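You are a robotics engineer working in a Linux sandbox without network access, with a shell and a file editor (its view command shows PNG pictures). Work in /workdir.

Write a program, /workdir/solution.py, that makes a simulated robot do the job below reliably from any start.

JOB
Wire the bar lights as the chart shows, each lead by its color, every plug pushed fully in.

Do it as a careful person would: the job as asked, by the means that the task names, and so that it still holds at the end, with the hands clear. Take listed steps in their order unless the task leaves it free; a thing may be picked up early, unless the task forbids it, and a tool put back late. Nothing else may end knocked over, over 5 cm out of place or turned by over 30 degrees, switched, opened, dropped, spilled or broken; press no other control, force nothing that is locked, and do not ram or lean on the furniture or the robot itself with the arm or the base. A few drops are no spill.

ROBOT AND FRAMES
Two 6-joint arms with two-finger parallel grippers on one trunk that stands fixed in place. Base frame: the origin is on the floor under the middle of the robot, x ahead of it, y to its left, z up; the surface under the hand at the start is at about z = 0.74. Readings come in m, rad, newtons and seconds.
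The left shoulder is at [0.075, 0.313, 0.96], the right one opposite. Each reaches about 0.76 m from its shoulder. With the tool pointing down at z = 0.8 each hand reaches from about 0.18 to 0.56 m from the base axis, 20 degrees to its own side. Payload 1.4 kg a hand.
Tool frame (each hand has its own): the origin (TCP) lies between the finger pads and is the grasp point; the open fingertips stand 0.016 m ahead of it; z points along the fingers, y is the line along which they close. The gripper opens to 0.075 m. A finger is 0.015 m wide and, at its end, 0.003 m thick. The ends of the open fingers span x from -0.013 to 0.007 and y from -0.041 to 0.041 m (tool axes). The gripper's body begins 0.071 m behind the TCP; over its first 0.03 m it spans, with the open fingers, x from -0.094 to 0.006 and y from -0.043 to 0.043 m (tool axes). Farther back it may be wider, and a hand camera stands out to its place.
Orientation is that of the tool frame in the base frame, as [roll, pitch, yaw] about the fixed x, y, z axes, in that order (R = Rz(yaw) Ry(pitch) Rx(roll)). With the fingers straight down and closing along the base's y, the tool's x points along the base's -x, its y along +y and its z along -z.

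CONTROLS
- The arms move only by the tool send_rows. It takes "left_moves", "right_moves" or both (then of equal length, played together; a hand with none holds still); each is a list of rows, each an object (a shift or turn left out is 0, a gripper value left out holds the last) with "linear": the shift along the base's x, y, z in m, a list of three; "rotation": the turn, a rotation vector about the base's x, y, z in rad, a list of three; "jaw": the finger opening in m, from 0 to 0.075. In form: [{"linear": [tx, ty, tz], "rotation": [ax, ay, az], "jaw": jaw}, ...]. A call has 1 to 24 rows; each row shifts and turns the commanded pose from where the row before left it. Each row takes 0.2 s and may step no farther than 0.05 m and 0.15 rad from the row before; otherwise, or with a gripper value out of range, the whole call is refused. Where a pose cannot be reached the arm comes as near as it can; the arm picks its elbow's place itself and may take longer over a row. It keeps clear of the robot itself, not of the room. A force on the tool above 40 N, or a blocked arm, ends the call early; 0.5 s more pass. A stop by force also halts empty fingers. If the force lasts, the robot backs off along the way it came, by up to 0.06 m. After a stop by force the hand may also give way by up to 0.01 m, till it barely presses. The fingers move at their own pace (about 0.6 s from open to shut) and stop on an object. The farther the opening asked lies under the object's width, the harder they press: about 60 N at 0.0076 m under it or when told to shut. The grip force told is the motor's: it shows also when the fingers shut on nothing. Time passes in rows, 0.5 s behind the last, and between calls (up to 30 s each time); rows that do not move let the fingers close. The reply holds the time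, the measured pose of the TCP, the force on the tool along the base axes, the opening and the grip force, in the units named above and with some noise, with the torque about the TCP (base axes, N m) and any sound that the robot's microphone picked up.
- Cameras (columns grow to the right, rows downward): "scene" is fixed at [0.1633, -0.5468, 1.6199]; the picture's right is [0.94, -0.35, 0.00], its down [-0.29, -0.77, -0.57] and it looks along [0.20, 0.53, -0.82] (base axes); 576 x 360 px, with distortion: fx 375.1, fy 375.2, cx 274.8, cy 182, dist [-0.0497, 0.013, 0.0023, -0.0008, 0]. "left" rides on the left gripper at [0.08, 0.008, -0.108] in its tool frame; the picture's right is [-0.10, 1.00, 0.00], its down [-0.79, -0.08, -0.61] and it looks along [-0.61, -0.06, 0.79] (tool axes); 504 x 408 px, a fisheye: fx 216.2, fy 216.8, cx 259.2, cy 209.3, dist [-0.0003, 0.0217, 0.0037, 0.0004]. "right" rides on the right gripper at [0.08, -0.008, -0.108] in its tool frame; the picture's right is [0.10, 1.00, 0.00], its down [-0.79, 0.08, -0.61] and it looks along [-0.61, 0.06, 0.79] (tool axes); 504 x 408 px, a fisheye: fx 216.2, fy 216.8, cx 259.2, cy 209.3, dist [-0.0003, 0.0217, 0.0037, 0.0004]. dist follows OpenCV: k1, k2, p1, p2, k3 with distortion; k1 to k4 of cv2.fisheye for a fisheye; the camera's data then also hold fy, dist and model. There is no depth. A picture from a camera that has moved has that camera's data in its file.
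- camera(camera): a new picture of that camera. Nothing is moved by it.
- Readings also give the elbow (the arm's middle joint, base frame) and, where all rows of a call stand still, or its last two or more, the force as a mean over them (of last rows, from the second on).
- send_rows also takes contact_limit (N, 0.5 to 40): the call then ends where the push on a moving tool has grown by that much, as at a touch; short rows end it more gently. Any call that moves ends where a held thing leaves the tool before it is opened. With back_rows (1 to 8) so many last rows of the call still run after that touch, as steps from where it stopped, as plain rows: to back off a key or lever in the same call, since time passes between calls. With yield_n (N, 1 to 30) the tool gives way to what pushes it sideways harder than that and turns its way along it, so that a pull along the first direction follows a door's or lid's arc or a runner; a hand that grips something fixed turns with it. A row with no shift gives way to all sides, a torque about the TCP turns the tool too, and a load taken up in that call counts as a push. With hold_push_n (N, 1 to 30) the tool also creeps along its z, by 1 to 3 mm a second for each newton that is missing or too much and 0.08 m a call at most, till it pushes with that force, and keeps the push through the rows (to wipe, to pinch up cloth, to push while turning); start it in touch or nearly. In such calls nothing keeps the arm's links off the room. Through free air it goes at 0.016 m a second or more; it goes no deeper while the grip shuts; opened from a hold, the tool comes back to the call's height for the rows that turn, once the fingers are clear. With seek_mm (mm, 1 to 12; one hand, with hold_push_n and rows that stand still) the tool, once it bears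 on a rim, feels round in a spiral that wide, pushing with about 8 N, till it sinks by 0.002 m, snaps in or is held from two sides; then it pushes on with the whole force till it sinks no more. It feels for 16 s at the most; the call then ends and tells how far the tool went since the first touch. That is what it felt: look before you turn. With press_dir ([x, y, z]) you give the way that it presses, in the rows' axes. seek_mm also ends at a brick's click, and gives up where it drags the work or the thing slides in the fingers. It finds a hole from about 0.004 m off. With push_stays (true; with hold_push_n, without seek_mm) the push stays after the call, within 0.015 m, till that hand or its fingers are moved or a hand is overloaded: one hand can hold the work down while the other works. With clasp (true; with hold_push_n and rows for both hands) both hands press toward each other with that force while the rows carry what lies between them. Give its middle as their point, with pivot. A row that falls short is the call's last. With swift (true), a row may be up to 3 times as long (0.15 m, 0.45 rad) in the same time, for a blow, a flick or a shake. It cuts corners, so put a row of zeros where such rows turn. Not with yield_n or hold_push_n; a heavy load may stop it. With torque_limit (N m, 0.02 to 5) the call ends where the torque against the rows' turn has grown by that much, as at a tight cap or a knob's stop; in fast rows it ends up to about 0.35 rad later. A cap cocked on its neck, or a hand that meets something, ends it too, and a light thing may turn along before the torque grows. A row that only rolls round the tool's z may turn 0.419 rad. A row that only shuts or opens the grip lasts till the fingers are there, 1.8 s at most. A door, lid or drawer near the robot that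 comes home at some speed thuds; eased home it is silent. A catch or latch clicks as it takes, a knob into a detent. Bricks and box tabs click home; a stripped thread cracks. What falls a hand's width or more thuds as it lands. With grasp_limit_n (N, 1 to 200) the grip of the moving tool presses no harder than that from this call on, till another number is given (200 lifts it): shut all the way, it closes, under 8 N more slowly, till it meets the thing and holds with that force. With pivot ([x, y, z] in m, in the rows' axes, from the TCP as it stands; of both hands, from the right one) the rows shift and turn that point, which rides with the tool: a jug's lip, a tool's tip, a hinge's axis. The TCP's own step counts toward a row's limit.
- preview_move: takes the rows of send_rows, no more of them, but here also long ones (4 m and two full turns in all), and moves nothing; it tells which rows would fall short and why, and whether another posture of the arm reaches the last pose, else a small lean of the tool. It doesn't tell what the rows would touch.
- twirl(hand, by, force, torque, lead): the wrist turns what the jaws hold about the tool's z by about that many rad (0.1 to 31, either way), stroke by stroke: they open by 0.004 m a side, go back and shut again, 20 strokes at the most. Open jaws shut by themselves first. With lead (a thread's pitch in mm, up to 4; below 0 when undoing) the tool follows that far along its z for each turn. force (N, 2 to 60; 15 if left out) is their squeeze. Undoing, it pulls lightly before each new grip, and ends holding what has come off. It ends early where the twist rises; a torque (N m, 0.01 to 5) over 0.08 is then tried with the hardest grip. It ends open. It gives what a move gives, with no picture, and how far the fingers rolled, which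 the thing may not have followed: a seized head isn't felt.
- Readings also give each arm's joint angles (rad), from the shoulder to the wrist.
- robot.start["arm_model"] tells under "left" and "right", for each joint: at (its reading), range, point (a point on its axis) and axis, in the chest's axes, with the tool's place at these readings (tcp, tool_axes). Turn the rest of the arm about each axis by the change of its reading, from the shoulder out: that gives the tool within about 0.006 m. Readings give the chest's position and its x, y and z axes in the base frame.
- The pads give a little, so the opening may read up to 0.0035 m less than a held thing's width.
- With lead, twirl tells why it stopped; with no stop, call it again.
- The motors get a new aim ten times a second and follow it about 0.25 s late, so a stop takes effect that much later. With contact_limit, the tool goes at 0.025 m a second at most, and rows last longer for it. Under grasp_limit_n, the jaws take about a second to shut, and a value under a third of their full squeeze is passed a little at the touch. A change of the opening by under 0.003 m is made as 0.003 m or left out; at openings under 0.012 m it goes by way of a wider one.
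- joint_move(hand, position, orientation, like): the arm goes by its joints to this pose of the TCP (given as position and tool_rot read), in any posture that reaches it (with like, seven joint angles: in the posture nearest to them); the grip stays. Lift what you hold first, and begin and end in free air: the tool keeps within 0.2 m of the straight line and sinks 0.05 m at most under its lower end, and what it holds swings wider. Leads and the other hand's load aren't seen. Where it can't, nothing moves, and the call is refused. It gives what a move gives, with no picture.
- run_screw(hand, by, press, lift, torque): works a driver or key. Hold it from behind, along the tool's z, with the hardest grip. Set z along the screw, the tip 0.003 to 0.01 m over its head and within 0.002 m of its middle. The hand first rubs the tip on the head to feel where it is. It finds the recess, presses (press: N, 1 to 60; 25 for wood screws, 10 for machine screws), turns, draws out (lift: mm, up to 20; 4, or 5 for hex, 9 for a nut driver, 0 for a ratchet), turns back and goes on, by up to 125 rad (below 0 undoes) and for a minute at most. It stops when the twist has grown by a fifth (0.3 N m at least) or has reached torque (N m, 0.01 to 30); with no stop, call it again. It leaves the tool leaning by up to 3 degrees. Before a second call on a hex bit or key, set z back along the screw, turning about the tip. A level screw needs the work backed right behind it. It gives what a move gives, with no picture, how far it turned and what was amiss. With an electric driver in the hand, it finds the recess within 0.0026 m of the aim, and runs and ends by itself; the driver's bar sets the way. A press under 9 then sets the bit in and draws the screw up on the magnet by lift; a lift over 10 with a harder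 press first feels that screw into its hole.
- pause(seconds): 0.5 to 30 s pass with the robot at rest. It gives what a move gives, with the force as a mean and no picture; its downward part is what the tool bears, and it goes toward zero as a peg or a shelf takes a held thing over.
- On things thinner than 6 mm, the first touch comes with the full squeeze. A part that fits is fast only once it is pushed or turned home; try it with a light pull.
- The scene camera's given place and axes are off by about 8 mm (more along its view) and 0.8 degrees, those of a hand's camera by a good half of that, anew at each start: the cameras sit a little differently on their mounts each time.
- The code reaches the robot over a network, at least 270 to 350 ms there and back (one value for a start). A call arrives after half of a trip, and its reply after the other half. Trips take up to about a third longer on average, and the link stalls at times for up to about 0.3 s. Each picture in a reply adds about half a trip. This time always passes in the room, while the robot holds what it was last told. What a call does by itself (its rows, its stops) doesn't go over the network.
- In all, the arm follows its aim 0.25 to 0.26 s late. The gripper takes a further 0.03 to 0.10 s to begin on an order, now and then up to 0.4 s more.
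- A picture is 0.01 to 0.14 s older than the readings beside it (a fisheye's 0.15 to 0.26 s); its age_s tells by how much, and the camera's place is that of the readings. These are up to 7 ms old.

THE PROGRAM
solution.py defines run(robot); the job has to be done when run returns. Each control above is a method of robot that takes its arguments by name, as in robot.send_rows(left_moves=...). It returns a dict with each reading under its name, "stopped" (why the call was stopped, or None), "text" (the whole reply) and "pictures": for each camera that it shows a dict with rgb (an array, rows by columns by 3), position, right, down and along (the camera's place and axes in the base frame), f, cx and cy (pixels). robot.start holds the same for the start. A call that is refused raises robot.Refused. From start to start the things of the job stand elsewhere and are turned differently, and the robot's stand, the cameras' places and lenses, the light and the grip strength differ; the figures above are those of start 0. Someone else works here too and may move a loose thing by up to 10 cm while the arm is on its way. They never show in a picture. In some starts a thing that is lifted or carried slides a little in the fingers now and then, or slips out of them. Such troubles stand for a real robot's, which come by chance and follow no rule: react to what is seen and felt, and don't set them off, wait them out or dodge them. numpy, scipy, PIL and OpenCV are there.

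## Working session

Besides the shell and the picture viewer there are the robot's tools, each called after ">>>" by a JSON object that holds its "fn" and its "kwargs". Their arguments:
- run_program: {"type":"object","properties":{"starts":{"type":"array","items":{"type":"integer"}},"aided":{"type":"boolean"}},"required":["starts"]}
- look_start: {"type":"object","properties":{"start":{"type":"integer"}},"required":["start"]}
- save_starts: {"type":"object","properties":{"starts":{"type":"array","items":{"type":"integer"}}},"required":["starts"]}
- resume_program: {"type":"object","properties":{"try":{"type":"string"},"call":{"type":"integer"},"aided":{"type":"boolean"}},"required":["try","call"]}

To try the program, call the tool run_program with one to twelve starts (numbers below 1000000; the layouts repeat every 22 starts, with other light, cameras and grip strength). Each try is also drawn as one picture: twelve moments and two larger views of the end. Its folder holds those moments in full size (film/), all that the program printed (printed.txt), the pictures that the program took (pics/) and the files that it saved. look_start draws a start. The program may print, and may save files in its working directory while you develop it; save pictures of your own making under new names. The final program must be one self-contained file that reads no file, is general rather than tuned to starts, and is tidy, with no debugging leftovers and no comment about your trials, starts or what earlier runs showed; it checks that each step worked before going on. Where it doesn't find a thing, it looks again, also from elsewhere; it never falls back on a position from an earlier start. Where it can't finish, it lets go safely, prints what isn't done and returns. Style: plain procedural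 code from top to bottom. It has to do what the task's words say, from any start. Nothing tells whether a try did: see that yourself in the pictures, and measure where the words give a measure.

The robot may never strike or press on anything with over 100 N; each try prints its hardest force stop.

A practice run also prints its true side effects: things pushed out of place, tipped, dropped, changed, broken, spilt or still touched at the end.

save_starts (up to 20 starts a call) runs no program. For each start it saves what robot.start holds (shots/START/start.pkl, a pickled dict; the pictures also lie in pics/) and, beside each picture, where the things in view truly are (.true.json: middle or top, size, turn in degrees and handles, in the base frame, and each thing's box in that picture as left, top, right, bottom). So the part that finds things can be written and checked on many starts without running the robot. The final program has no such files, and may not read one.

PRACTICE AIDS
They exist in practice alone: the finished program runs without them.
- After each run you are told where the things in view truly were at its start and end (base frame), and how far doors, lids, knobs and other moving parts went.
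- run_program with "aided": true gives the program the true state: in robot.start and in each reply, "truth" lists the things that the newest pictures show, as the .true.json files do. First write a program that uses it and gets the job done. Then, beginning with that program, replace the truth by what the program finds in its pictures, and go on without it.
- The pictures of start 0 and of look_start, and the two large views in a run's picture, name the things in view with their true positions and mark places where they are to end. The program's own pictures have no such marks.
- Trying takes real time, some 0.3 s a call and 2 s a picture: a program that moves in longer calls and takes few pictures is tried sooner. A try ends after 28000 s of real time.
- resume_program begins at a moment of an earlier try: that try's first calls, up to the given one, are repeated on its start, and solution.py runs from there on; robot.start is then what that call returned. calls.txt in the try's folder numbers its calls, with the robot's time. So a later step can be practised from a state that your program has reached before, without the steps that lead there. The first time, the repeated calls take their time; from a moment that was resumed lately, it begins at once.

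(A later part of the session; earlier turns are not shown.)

View /workdir/runs/040_start122/film.png

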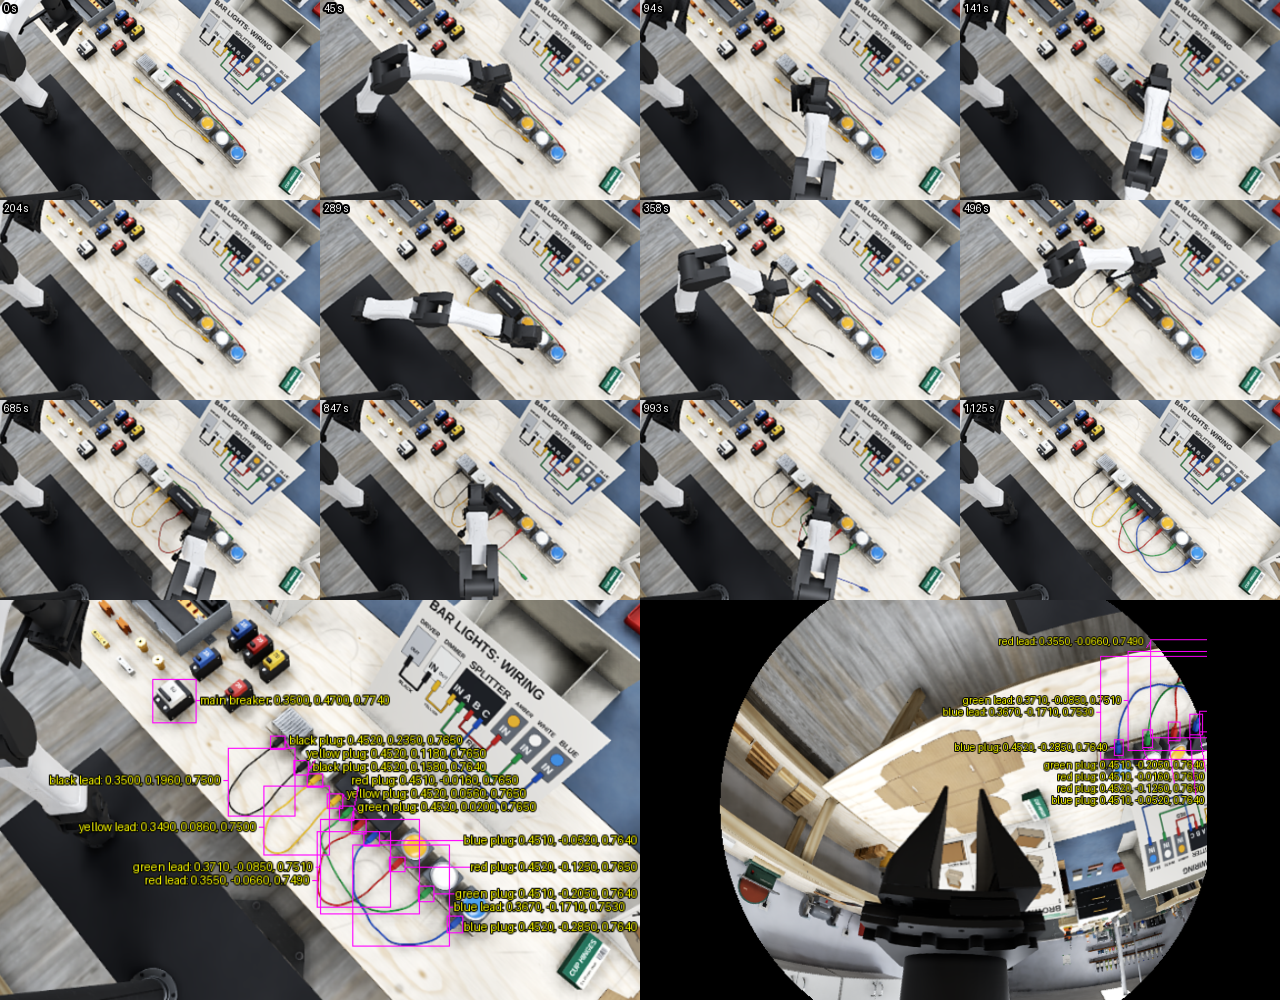

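>>> {"fn": "run_program", "kwargs": {"starts": [124,125,126,127,128,129,130,131,132,133]}}

```text
start 124: the program ran to its end; ended at 1066 s after 435 calls; force stops 0; side effects: none; picture: runs/041_start124/film.png
truly, at the start (base frame, m): black lead middle [0.396, 0.067, 0.744]; black plug middle [0.441, 0.253, 0.746], turned -71.0 degrees; black plug middle [0.357, -0.119, 0.746], turned -146.0 degrees; yellow lead middle [0.432, 0.069, 0.743]; yellow plug middle [0.389, 0.255, 0.746], turned -27.0 degrees; yellow plug middle [0.458, -0.12, 0.746], turned -71.0 degrees; green lead middle [0.669, 0.106, 0.743]; green plug middle [0.696, 0.296, 0.746], turned 163.0 degrees; green plug middle [0.637, -0.083, 0.75], turned 13.0 degrees; red lead middle [0.641, -0.035, 0.743]; red plug middle [0.649, 0.156, 0.746], turned -25.0 degrees; red plug middle [0.657, -0.225, 0.746], turned -6.0 degrees; blue lead middle [0.625, 0.028, 0.743]; blue plug middle [0.611, 0.219, 0.746], turned -63.0 degrees; blue plug middle [0.639, -0.163, 0.746], turned -38.0 degrees; red breaker middle [0.51, 0.43, 0.774], turned -90.0 degrees
truly, at the end (base frame, m): black lead middle [0.403, 0.231, 0.75]; black plug middle [0.502, 0.285, 0.764], turned -2.0 degrees; black plug middle [0.501, 0.208, 0.764], turned 172.0 degrees; yellow lead middle [0.404, 0.14, 0.749]; yellow plug middle [0.502, 0.168, 0.765], turned -18.0 degrees; yellow plug middle [0.502, 0.106, 0.765], turned 100.0 degrees; green lead middle [0.419, -0.056, 0.754]; green plug middle [0.502, -0.155, 0.764], turned 3.0 degrees; green plug middle [0.501, 0.069, 0.765], turned 91.0 degrees; red lead middle [0.403, -0.033, 0.749]; red plug middle [0.502, -0.075, 0.765], turned -1.0 degrees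; red plug middle [0.502, 0.034, 0.765], turned 91.0 degrees; blue lead middle [0.419, -0.127, 0.751]; blue plug middle [0.501, -0.235, 0.764], turned 11.0 degrees; blue plug middle [0.502, -0.002, 0.765], turned -66.0 degrees; main breaker middle [0.4, 0.52, 0.774], turned -90.0 degrees
truly, parts that move: brown mailer left front ear turns from 90 (shut) to 0 (open) degrees: -0 at the start, -0 to -0 on the way, -0 at the end; brown mailer left inner wall turns from 90 (shut) to 0 (open) degrees: 0 at the start, 0 to 0 on the way, 0 at the end
All ten plugs are home.

start 125: the program ran to its end; ended at 1349 s after 551 calls; force stops 0; side effects: none; picture: runs/041_start125/film.png
truly, at the start (base frame, m): black lead middle [0.397, -0.053, 0.743]; black plug middle [0.389, 0.137, 0.746], turned -37.0 degrees; black plug middle [0.376, -0.241, 0.746], turned -57.0 degrees; yellow lead middle [0.429, 0.076, 0.744]; yellow plug middle [0.491, 0.256, 0.746], turned -146.0 degrees; yellow plug middle [0.356, -0.1, 0.746], turned -83.0 degrees; green lead middle [0.678, 0.059, 0.743]; green plug middle [0.704, 0.25, 0.746], turned 5.0 degrees; green plug middle [0.655, -0.131, 0.746], turned 1.0 degrees; red lead middle [0.618, -0.111, 0.743]; red plug middle [0.62, 0.081, 0.746], turned -45.0 degrees; red plug middle [0.615, -0.302, 0.746], turned -27.0 degrees; blue lead middle [0.64, -0.006, 0.743]; blue plug middle [0.633, 0.186, 0.746], turned -50.0 degrees; blue plug middle [0.647, -0.197, 0.746], turned -15.0 degrees; main breaker middle [0.4, 0.47, 0.774], turned -90.0 degrees
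truly, at the end (base frame, m): black lead middle [0.428, 0.173, 0.785]; black plug middle [0.502, 0.235, 0.766], turned -170.0 degrees; black plug middle [0.501, 0.158, 0.765], turned -164.0 degrees; yellow lead middle [0.399, 0.091, 0.751]; yellow plug middle [0.502, 0.118, 0.765], turned 4.0 degrees; yellow plug middle [0.502, 0.056, 0.765], turned 12.0 degrees; green lead middle [0.416, -0.094, 0.75]; green plug middle [0.502, 0.02, 0.765], turned 32.0 degrees; green plug middle [0.502, -0.205, 0.765], turned 168.0 degrees; red lead middle [0.402, -0.073, 0.75]; red plug middle [0.502, -0.125, 0.765], turned 8.0 degrees; red plug middle [0.502, -0.016, 0.765], turned -138.0 degrees; blue lead middle [0.422, -0.16, 0.752]; blue plug middle [0.502, -0.052, 0.765], turned -56.0 degrees; blue plug middle [0.502, -0.285, 0.764], turned 178.0 degrees; main breaker middle [0.4, 0.47, 0.774], turned -90.0 degrees
truly, parts that move: brown mailer left front ear turns from 90 (shut) to 0 (open) degrees: -0 at the start, -0 to -0 on the way, -0 at the end; brown mailer left inner wall turns from 90 (shut) to 0 (open) degrees: 0 at the start, 0 to 0 on the way, 0 at the end; brown mailer front wall turns from 90 (shut) to 0 (open) degrees: 0 at the start, 0 to 0 on the way, 0 at the end
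All ten plugs are home.

start 126: the program ran to its end; ended at 871 s after 371 calls; force stops 0; side effects: none; picture: runs/041_start126/film.png
truly, at the start (base frame, m): black lead middle [0.4, -0.023, 0.743]; black plug middle [0.445, 0.163, 0.746], turned -44.0 degrees; black plug middle [0.355, -0.21, 0.746], turned -22.0 degrees; yellow lead middle [0.424, -0.103, 0.743]; yellow plug middle [0.439, 0.088, 0.746], turned -44.0 degrees; yellow plug middle [0.408, -0.294, 0.746], turned -62.0 degrees; green lead middle [0.56, -0.01, 0.743]; green plug middle [0.545, 0.18, 0.746], turned -63.0 degrees; green plug middle [0.592, -0.198, 0.746], turned 42.0 degrees; red lead middle [0.584, -0.093, 0.745]; red plug middle [0.59, 0.092, 0.746], turned -79.0 degrees; red plug middle [0.546, -0.279, 0.746], turned -37.0 degrees; blue lead middle [0.578, -0.058, 0.744]; blue plug middle [0.594, 0.128, 0.746], turned -155.0 degrees; main breaker middle [0.35, 0.47, 0.774], turned -90.0 degrees; thumb nut middle [0.385, 0.57, 0.756], turned -90.0 degrees
truly, at the end (base frame, m): black lead middle [0.353, 0.181, 0.747]; black plug middle [0.452, 0.235, 0.765], turned 0.0 degrees; black plug middle [0.452, 0.158, 0.764], turned 171.0 degrees; yellow lead middle [0.349, 0.085, 0.752]; yellow plug middle [0.451, 0.118, 0.766], turned 137.0 degrees; yellow plug middle [0.452, 0.056, 0.765], turned -167.0 degrees; green lead middle [0.366, -0.095, 0.749]; green plug middle [0.452, -0.205, 0.765], turned -3.0 degrees; green plug middle [0.452, 0.02, 0.765], turned 172.0 degrees; red lead middle [0.351, -0.073, 0.75]; red plug middle [0.452, -0.125, 0.764], turned -6.0 degrees; red plug middle [0.452, -0.016, 0.764], turned -170.0 degrees; blue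 lead middle [0.368, -0.166, 0.754]; blue plug middle [0.452, -0.052, 0.764], turned 22.0 degrees; blue plug middle [0.452, -0.285, 0.765], turned -146.0 degrees; brown mailer left front ear middle [0.327, -0.593, 0.741], turned to -0.0 degrees (shut 90.0, open 0.0)
truly, parts that move: brown mailer left front ear turns from 90 (shut) to 0 (open) degrees: -0 at the start, -0 to -0 on the way, -0 at the end; brown mailer left inner wall turns from 90 (shut) to 0 (open) degrees: 0 at the start, 0 to 0 on the way, 0 at the end; brown mailer left wall top turns from 90 (shut) to 0 (open) degrees: -0 at the start, -0 to -0 on the way, -0 at the end
All ten plugs are home.

start 127: the program ran to its end; ended at 909 s after 379 calls; force stops 0; side effects: none; picture: runs/041_start127/film.png
truly, at the start (base frame, m): black lead middle [0.361, 0.017, 0.744]; black plug middle [0.368, 0.209, 0.746], turned 95.0 degrees; black plug middle [0.355, -0.174, 0.746], turned 111.0 degrees; yellow lead middle [0.372, -0.038, 0.743]; yellow plug middle [0.311, 0.144, 0.746], turned -24.0 degrees; yellow plug middle [0.424, -0.222, 0.746], turned -49.0 degrees; green lead middle [0.546, 0.031, 0.743]; green plug middle [0.551, 0.222, 0.746], turned -32.0 degrees; green plug middle [0.54, -0.161, 0.746], turned -11.0 degrees; red lead middle [0.566, -0.082, 0.743]; red plug middle [0.587, 0.108, 0.746], turned -51.0 degrees; red plug middle [0.544, -0.273, 0.746], turned -33.0 degrees; blue lead middle [0.624, -0.008, 0.743]; blue plug middle [0.622, 0.184, 0.746], turned -52.0 degrees; blue plug middle [0.626, -0.2, 0.746], turned -17.0 degrees; red breaker middle [0.46, 0.38, 0.774], turned -90.0 degrees
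truly, at the end (base frame, m): black lead middle [0.352, 0.183, 0.75]; black plug middle [0.452, 0.235, 0.764], turned -1.0 degrees; black plug middle [0.452, 0.158, 0.764], turned 169.0 degrees; yellow lead middle [0.354, 0.089, 0.749]; yellow plug middle [0.451, 0.118, 0.764], turned 3.0 degrees; yellow plug middle [0.452, 0.056, 0.765], turned -161.0 degrees; green lead middle [0.367, -0.09, 0.749]; green plug middle [0.452, 0.02, 0.764], turned -1.0 degrees; green plug middle [0.452, -0.205, 0.764], turned 162.0 degrees; red lead middle [0.352, -0.063, 0.75]; red plug middle [0.451, -0.016, 0.764], turned -20.0 degrees; red plug middle [0.452, -0.125, 0.765], turned 170.0 degrees; blue lead middle [0.368, -0.166, 0.753]; blue plug middle [0.451, -0.052, 0.764], turned 41.0 degrees; blue plug middle [0.452, -0.285, 0.765], turned 159.0 degrees; main breaker middle [0.35, 0.47, 0.774], turned -90.0 degrees
truly, parts that move: brown mailer left front ear turns from 90 (shut) to 0 (open) degrees: -0 at the start, -0 to -0 on the way, -0 at the end; brown mailer left inner wall turns from 90 (shut) to 0 (open) degrees: 0 at the start, 0 to 0 on the way, 0 at the end
All ten plugs are home.

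start 128: the program ran to its end; ended at 972 s after 408 calls; force stops 0; side effects: none; picture: runs/041_start128/film.png
truly, at the start (base frame, m): black lead middle [0.422, 0.116, 0.743]; black plug middle [0.395, 0.306, 0.746], turned 38.0 degrees; black plug middle [0.449, -0.073, 0.746], turned 36.0 degrees; yellow lead middle [0.43, -0.137, 0.743]; yellow plug middle [0.412, 0.054, 0.746], turned 12.0 degrees; yellow plug middle [0.446, -0.328, 0.746], turned 39.0 degrees; green lead middle [0.552, 0.029, 0.744]; green plug middle [0.549, 0.221, 0.746], turned -175.0 degrees; green plug middle [0.563, -0.162, 0.746], turned -38.0 degrees; red lead middle [0.544, -0.037, 0.744]; red plug middle [0.541, 0.154, 0.746], turned -43.0 degrees; red plug middle [0.548, -0.229, 0.746], turned -131.0 degrees; blue lead middle [0.586, -0.109, 0.743]; blue plug middle [0.588, 0.083, 0.746], turned -43.0 degrees; blue plug middle [0.583, -0.301, 0.746], turned -16.0 degrees; main breaker middle [0.35, 0.47, 0.774], turned -90.0 degrees
truly, at the end (base frame, m): black lead middle [0.352, 0.183, 0.748]; black plug middle [0.452, 0.235, 0.764], turned 18.0 degrees; black plug middle [0.452, 0.158, 0.764], turned 174.0 degrees; yellow lead middle [0.349, 0.085, 0.75]; yellow plug middle [0.452, 0.118, 0.765], turned 23.0 degrees; yellow plug middle [0.452, 0.056, 0.764], turned 155.0 degrees; green lead middle [0.366, -0.097, 0.749]; green plug middle [0.452, -0.205, 0.764], turned 5.0 degrees; green plug middle [0.451, 0.02, 0.764], turned 178.0 degrees; red lead middle [0.355, -0.089, 0.75]; red plug middle [0.452, -0.125, 0.765], turned 44.0 degrees; red plug middle [0.452, -0.016, 0.765], turned 164.0 degrees; blue lead middle [0.367, -0.171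, 0.754]; blue plug middle [0.452, -0.285, 0.764], turned -4.0 degrees; blue plug middle [0.452, -0.052, 0.765], turned -159.0 degrees; main breaker middle [0.35, 0.47, 0.774], turned -90.0 degrees
truly, parts that move: brown mailer left front ear turns from 90 (shut) to 0 (open) degrees: -0 at the start, -0 to -0 on the way, -0 at the end; brown mailer left inner wall turns from 90 (shut) to 0 (open) degrees: 0 at the start, 0 to 0 on the way, 0 at the end
All ten plugs are home.

start 129: the program ran to its end; ended at 944 s after 398 calls; force stops 0; side effects: none; picture: runs/041_start129/film.png
truly, at the start (base frame, m): black lead middle [0.333, 0.01, 0.743]; black plug middle [0.319, 0.201, 0.746], turned -26.0 degrees; black plug middle [0.347, -0.181, 0.746], turned -5.0 degrees; yellow lead middle [0.401, 0.026, 0.743]; yellow plug middle [0.412, 0.218, 0.746], turned -43.0 degrees; yellow plug middle [0.389, -0.165, 0.746], turned -61.0 degrees; green lead middle [0.548, 0.069, 0.743]; green plug middle [0.57, 0.26, 0.746], turned -43.0 degrees; green plug middle [0.541, -0.121, 0.746], turned 47.0 degrees; red lead middle [0.573, -0.027, 0.744]; red plug middle [0.539, 0.154, 0.746], turned -68.0 degrees; red plug middle [0.545, -0.214, 0.746], turned -150.0 degrees; blue lead middle [0.598, -0.066, 0.743]; blue plug middle [0.577, 0.124, 0.746], turned -44.0 degrees; blue plug middle [0.619, -0.257, 0.746], turned -23.0 degrees; main breaker middle [0.35, 0.47, 0.774], turned -90.0 degrees
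truly, at the end (base frame, m): black lead middle [0.35, 0.197, 0.75]; black plug middle [0.452, 0.235, 0.764], turned 10.0 degrees; black plug middle [0.452, 0.158, 0.764], turned -169.0 degrees; yellow lead middle [0.349, 0.087, 0.751]; yellow plug middle [0.452, 0.118, 0.765], turned -63.0 degrees; yellow plug middle [0.452, 0.056, 0.765], turned 106.0 degrees; green lead middle [0.366, -0.091, 0.749]; green plug middle [0.451, 0.02, 0.764], turned 14.0 degrees; green plug middle [0.452, -0.205, 0.764], turned 178.0 degrees; red lead middle [0.352, -0.062, 0.75]; red plug middle [0.451, -0.016, 0.764], turned 2.0 degrees; red plug middle [0.452, -0.125, 0.764], turned 157.0 degrees; blue lead middle [0.367, -0.17, 0.753]; blue plug middle [0.452, -0.285, 0.765], turned 3.0 degrees; blue plug middle [0.452, -0.052, 0.765], turned 162.0 degrees; brown mailer left front ear middle [0.327, -0.593, 0.741], turned to -0.0 degrees (shut 90.0, open 0.0)
truly, parts that move: brown mailer left front ear turns from 90 (shut) to 0 (open) degrees: -0 at the start, -0 to -0 on the way, -0 at the end; brown mailer left inner wall turns from 90 (shut) to 0 (open) degrees: 0 at the start, 0 to 0 on the way, 0 at the end; brown mailer left wall top turns from 90 (shut) to 0 (open) degrees: -0 at the start, -0 to -0 on the way, -0 at the end; brown mailer front wall turns from 90 (shut) to 0 (open) degrees: 0 at the start, 0 to 0 on the way, 0 at the end
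All ten plugs are home.

start 130: the program ran to its end; ended at 898 s after 382 calls; force stops 0; side effects: none; picture: runs/041_start130/film.png
truly, at the start (base frame, m): black lead middle [0.393, 0.131, 0.743]; black plug middle [0.419, 0.321, 0.746], turned -38.0 degrees; black plug middle [0.367, -0.058, 0.746], turned -17.0 degrees; yellow lead middle [0.439, -0.126, 0.743]; yellow plug middle [0.423, 0.066, 0.746], turned -28.0 degrees; yellow plug middle [0.454, -0.317, 0.746], turned -28.0 degrees; green lead middle [0.621, 0.094, 0.743]; green plug middle [0.644, 0.285, 0.746], turned -20.0 degrees; green plug middle [0.598, -0.096, 0.746], turned 39.0 degrees; red lead middle [0.57, -0.044, 0.743]; red plug middle [0.569, 0.146, 0.746], turned -99.0 degrees; blue lead middle [0.604, -0.096, 0.744]; blue plug middle [0.541, 0.079, 0.746], turned -58.0 degrees; blue plug middle [0.608, -0.285, 0.746], turned -39.0 degrees; brown mailer left front ear middle [0.327, -0.593, 0.741], turned to -0.0 degrees (shut 90.0, open 0.0); brown mailer left inner wall middle [0.403, -0.529, 0.741], turned to 0.0 degrees (shut 90.0, open 0.0)
truly, at the end (base frame, m): black lead middle [0.35, 0.194, 0.749]; black plug middle [0.452, 0.235, 0.765], turned -16.0 degrees; black plug middle [0.452, 0.158, 0.764], turned 169.0 degrees; yellow lead middle [0.349, 0.085, 0.751]; yellow plug middle [0.452, 0.118, 0.765], turned 26.0 degrees; yellow plug middle [0.452, 0.056, 0.765], turned 165.0 degrees; green lead middle [0.366, -0.092, 0.749]; green plug middle [0.452, 0.02, 0.764], turned 4.0 degrees; green plug middle [0.451, -0.205, 0.764], turned -169.0 degrees; red lead middle [0.351, -0.075, 0.75]; red plug middle [0.452, -0.125, 0.764],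 turned 4.0 degrees; red plug middle [0.451, -0.016, 0.764], turned 172.0 degrees; blue lead middle [0.368, -0.172, 0.749]; blue plug middle [0.452, -0.285, 0.764], turned 1.0 degrees; blue plug middle [0.452, -0.052, 0.764], turned -173.0 degrees; main breaker middle [0.35, 0.47, 0.774], turned -90.0 degrees
truly, parts that move: brown mailer left front ear turns from 90 (shut) to 0 (open) degrees: -0 at the start, -0 to -0 on the way, -0 at the end; brown mailer left inner wall turns from 90 (shut) to 0 (open) degrees: 0 at the start, 0 to 0 on the way, 0 at the end; brown mailer left wall top turns from 90 (shut) to 0 (open) degrees: -0 at the start, -0 to -0 on the way, -0 at the end; brown mailer left outer wall turns from 90 (shut) to 0 (open) degrees: -0 at the start, -0 to -0 on the way, -0 at the end; brown mailer front wall turns from 90 (shut) to 0 (open) degrees: 0 at the start, 0 to 0 on the way, 0 at the end
All ten plugs are home.

start 131: the program ran to its end; ended at 956 s after 406 calls; force stops 0; side effects: none; picture: runs/041_start131/film.png
truly, at the start (base frame, m): black lead middle [0.361, -0.001, 0.743]; black plug middle [0.366, 0.191, 0.746], turned -32.0 degrees; black plug middle [0.357, -0.192, 0.746], turned -10.0 degrees; yellow lead middle [0.381, -0.158, 0.743]; yellow plug middle [0.417, 0.03, 0.746], turned -50.0 degrees; yellow plug middle [0.346, -0.347, 0.746], turned -68.0 degrees; green lead middle [0.571, -0.103, 0.744]; green plug middle [0.573, 0.089, 0.746], turned -7.0 degrees; green plug middle [0.578, -0.294, 0.746], turned -86.0 degrees; red lead middle [0.559, -0.218, 0.745]; red plug middle [0.546, -0.029, 0.747], turned -77.0 degrees; blue lead middle [0.597, -0.008, 0.744]; blue plug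 middle [0.639, 0.179, 0.746], turned -54.0 degrees; blue plug middle [0.539, -0.191, 0.746], turned -113.0 degrees; red breaker middle [0.46, 0.28, 0.774], turned -90.0 degrees; main breaker middle [0.35, 0.37, 0.774], turned -90.0 degrees
truly, at the end (base frame, m): black lead middle [0.353, 0.079, 0.749]; black plug middle [0.452, 0.135, 0.765], turned -38.0 degrees; black plug middle [0.452, 0.058, 0.764], turned -176.0 degrees; yellow lead middle [0.35, -0.022, 0.75]; yellow plug middle [0.452, 0.018, 0.764], turned 18.0 degrees; yellow plug middle [0.452, -0.044, 0.765], turned -161.0 degrees; green lead middle [0.366, -0.195, 0.749]; green plug middle [0.452, -0.305, 0.764], turned -1.0 degrees; green plug middle [0.452, -0.08, 0.765], turned -153.0 degrees; red lead middle [0.351, -0.172, 0.75]; red plug middle [0.452, -0.225, 0.764], turned 17.0 degrees; red plug middle [0.452, -0.116, 0.765], turned 145.0 degrees; blue lead middle [0.367, -0.265, 0.752]; blue plug middle [0.452, -0.152, 0.765], turned -13.0 degrees; blue plug middle [0.451, -0.385, 0.764], turned -180.0 degrees; brown mailer left front ear middle [0.327, -0.693, 0.741], turned to -0.0 degrees (shut 90.0, open 0.0)
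truly, parts that move: brown mailer left front ear turns from 90 (shut) to 0 (open) degrees: -0 at the start, -0 to -0 on the way, -0 at the end; brown mailer left inner wall turns from 90 (shut) to 0 (open) degrees: 0 at the start, 0 to 0 on the way, 0 at the end; brown mailer left wall top turns from 90 (shut) to 0 (open) degrees: -0 at the start, -0 to -0 on the way, -0 at the end
All ten plugs are home.

start 132: the program ran to its end; ended at 968 s after 423 calls; force stops 0; side effects: none; picture: runs/041_start132/film.png
truly, at the start (base frame, m): black lead middle [0.344, 0.192, 0.743]; black plug middle [0.345, 0.384, 0.746], turned -31.0 degrees; black plug middle [0.343, 0.001, 0.746], turned -9.0 degrees; yellow lead middle [0.41, 0.105, 0.743]; yellow plug middle [0.4, 0.296, 0.746], turned -36.0 degrees; yellow plug middle [0.421, -0.087, 0.746], turned -55.0 degrees; green lead middle [0.568, 0.192, 0.744]; green plug middle [0.572, 0.383, 0.746], turned -104.0 degrees; green plug middle [0.592, 0.002, 0.746], turned -80.0 degrees; red lead middle [0.577, 0.119, 0.743]; red plug middle [0.581, 0.308, 0.746], turned -172.0 degrees; red plug middle [0.544, -0.069, 0.746], turned 7.0 degrees; blue lead middle [0.618, 0.089, 0.743]; blue plug middle [0.619, 0.28, 0.746], turned 13.0 degrees; blue plug middle [0.618, -0.103, 0.746], turned 11.0 degrees; brown mailer left front ear middle [0.327, -0.493, 0.741], turned to -0.0 degrees (shut 90.0, open 0.0)
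truly, at the end (base frame, m): black lead middle [0.351, 0.291, 0.749]; black plug middle [0.452, 0.335, 0.765], turned 66.0 degrees; black plug middle [0.452, 0.258, 0.765], turned 172.0 degrees; yellow lead middle [0.349, 0.188, 0.75]; yellow plug middle [0.452, 0.218, 0.764], turned 8.0 degrees; yellow plug middle [0.452, 0.156, 0.765], turned 177.0 degrees; green lead middle [0.366, 0.007, 0.749]; green plug middle [0.452, 0.12, 0.765], turned -9.0 degrees; green plug middle [0.452, -0.105, 0.764], turned 169.0 degrees; red lead middle [0.351, 0.037, 0.75]; red plug middle [0.451, 0.084, 0.764], turned 14.0 degrees; red plug middle [0.452, -0.025, 0.765], turned -171.0 degrees; blue lead middle [0.367, -0.068, 0.753]; blue plug middle [0.452, 0.048, 0.765], turned -10.0 degrees; blue plug middle [0.452, -0.185, 0.765], turned -168.0 degrees; main breaker middle [0.35, 0.57, 0.774], turned -90.0 degrees
truly, parts that move: brown mailer left front ear turns from 90 (shut) to 0 (open) degrees: -0 at the start, -0 to -0 on the way, -0 at the end; brown mailer left inner wall turns from 90 (shut) to 0 (open) degrees: 0 at the start, 0 to 0 on the way, 0 at the end
All ten plugs are home.

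start 133: the program ran to its end; ended at 862 s after 366 calls; force stops 0; side effects: none; picture: runs/041_start133/film.png
truly, at the start (base frame, m): black lead middle [0.407, 0.138, 0.743]; black plug middle [0.469, 0.32, 0.746], turned 37.0 degrees; black plug middle [0.354, -0.046, 0.746], turned 9.0 degrees; yellow lead middle [0.348, -0.023, 0.743]; yellow plug middle [0.319, 0.166, 0.746], turned 22.0 degrees; yellow plug middle [0.383, -0.211, 0.746], turned 98.0 degrees; green plug middle [0.55, -0.199, 0.746], turned 14.0 degrees; red lead middle [0.566, -0.127, 0.743]; red plug middle [0.566, 0.064, 0.746], turned -32.0 degrees; red plug middle [0.566, -0.319, 0.746], turned -26.0 degrees; blue lead middle [0.619, -0.001, 0.743]; blue plug middle [0.619, -0.192, 0.746], turned -18.0 degrees; main breaker middle [0.35, 0.47, 0.774], turned -90.0 degrees; thumb nut middle [0.385, 0.57, 0.756], turned -90.0 degrees; blue breaker middle [0.46, 0.49, 0.774], turned -90.0 degrees; neutral bar middle [0.325, 0.625, 0.748], turned -90.0 degrees
truly, at the end (base frame, m): black lead middle [0.35, 0.197, 0.751]; black plug middle [0.451, 0.235, 0.764], turned 7.0 degrees; black plug middle [0.452, 0.158, 0.764], turned 169.0 degrees; yellow lead middle [0.349, 0.088, 0.751]; yellow plug middle [0.452, 0.118, 0.765], turned -46.0 degrees; yellow plug middle [0.452, 0.056, 0.765], turned 152.0 degrees; green lead middle [0.366, -0.097, 0.749]; green plug middle [0.452, -0.205, 0.764], turned 8.0 degrees; green plug middle [0.451, 0.02, 0.764], turned 174.0 degrees; red lead middle [0.351, -0.072, 0.749]; red plug middle [0.451, -0.125, 0.764], turned -25.0 degrees; red plug middle [0.452, -0.016, 0.764], turned 160.0 degrees; blue lead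 middle [0.367, -0.171, 0.753]; blue plug middle [0.452, -0.285, 0.764], turned 25.0 degrees; blue plug middle [0.451, -0.052, 0.764], turned -175.0 degrees; main breaker middle [0.35, 0.47, 0.774], turned -90.0 degrees
truly, parts that move: brown mailer left front ear turns from 90 (shut) to 0 (open) degrees: -0 at the start, -0 to -0 on the way, -0 at the end; brown mailer left inner wall turns from 90 (shut) to 0 (open) degrees: 0 at the start, 0 to 0 on the way, 0 at the end; brown mailer left wall top turns from 90 (shut) to 0 (open) degrees: -0 at the start, -0 to -0 on the way, -0 at the end; brown mailer front wall turns from 90 (shut) to 0 (open) degrees: 0 at the start, 0 to 0 on the way, 0 at the end; brown mailer left lid wing turns from 90 (shut) to 0 (open) degrees: 0 at the start, 0 to 0 on the way, 0 at the end; brown mailer left outer wall turns from 90 (shut) to 0 (open) degrees: -0 at the start, -0 to -0 on the way, -0 at the end; brown mailer left back ear turns from 90 (shut) to 0 (open) degrees: 0 at the start, 0 to 0 on the way, 0 at the end
All ten plugs are home.
```

View /workdir/runs/041_start125/film.png

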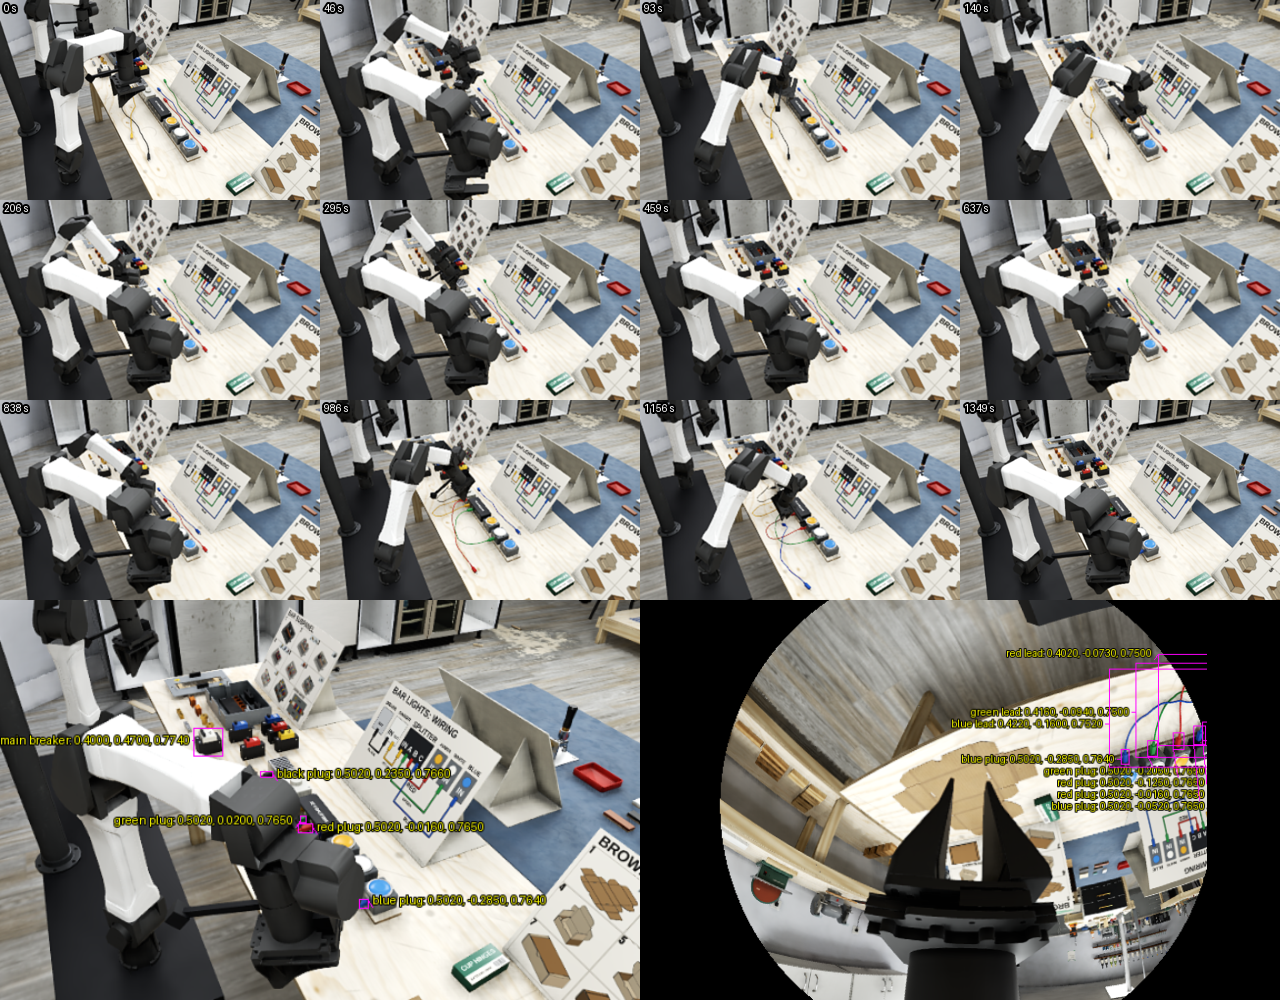

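```bash
cd /workdir; md5sum solution.py runs/041_start125/solution.py runs/040_start112/solution.py; ls runs/041_start125/pics | grep png | tail -8
```

```text
97b80a09608cbe31bf0805a7405b35b6  solution.py
97b80a09608cbe31bf0805a7405b35b6  runs/041_start125/solution.py
97b80a09608cbe31bf0805a7405b35b6  runs/040_start112/solution.py
558_right.png
568_right.png
570_right.png
583_right.png
586_left.png
601_left.png
603_left.png
606_right.png
```

```bash
cd /workdir; python3 -c "
from PIL import Image
ims=[Image.open('runs/041_start125/pics/%s.png'%n) for n in ('586_left','601_left','603_left','606_right')]
W=Image.new('RGB',(1400,1000))
for i,m in enumerate(ims): W.paste(m.crop((42,20,462,320)).resize((700,500),Image.LANCZOS),(700*(i%2),500*(i//2)))
W.save('v/a.png')"
```

```text
(no output)
```

View /workdir/v/a.png

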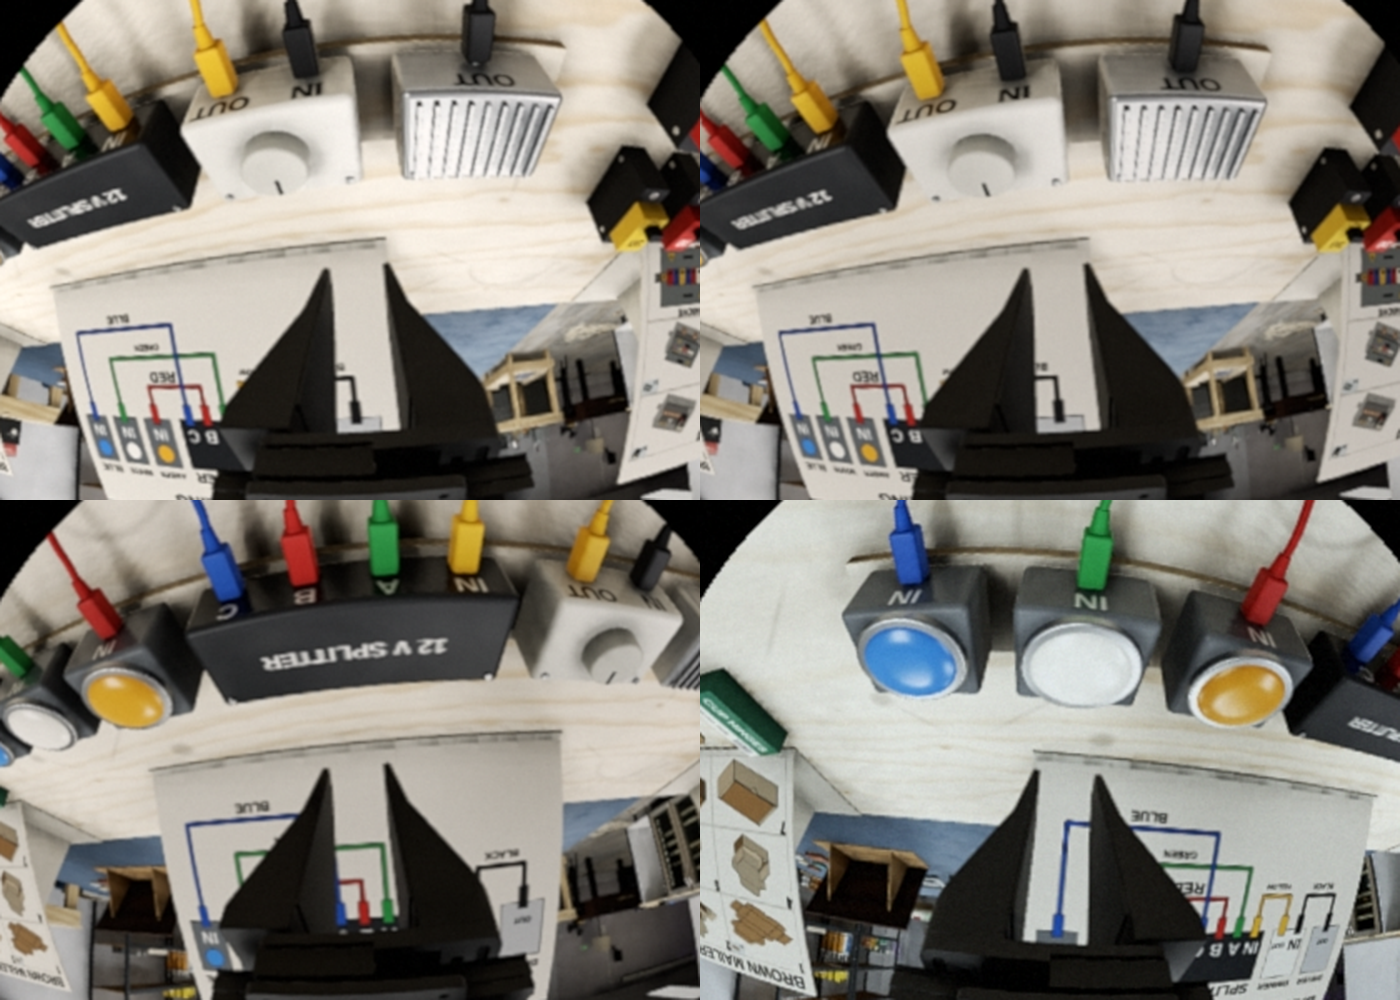

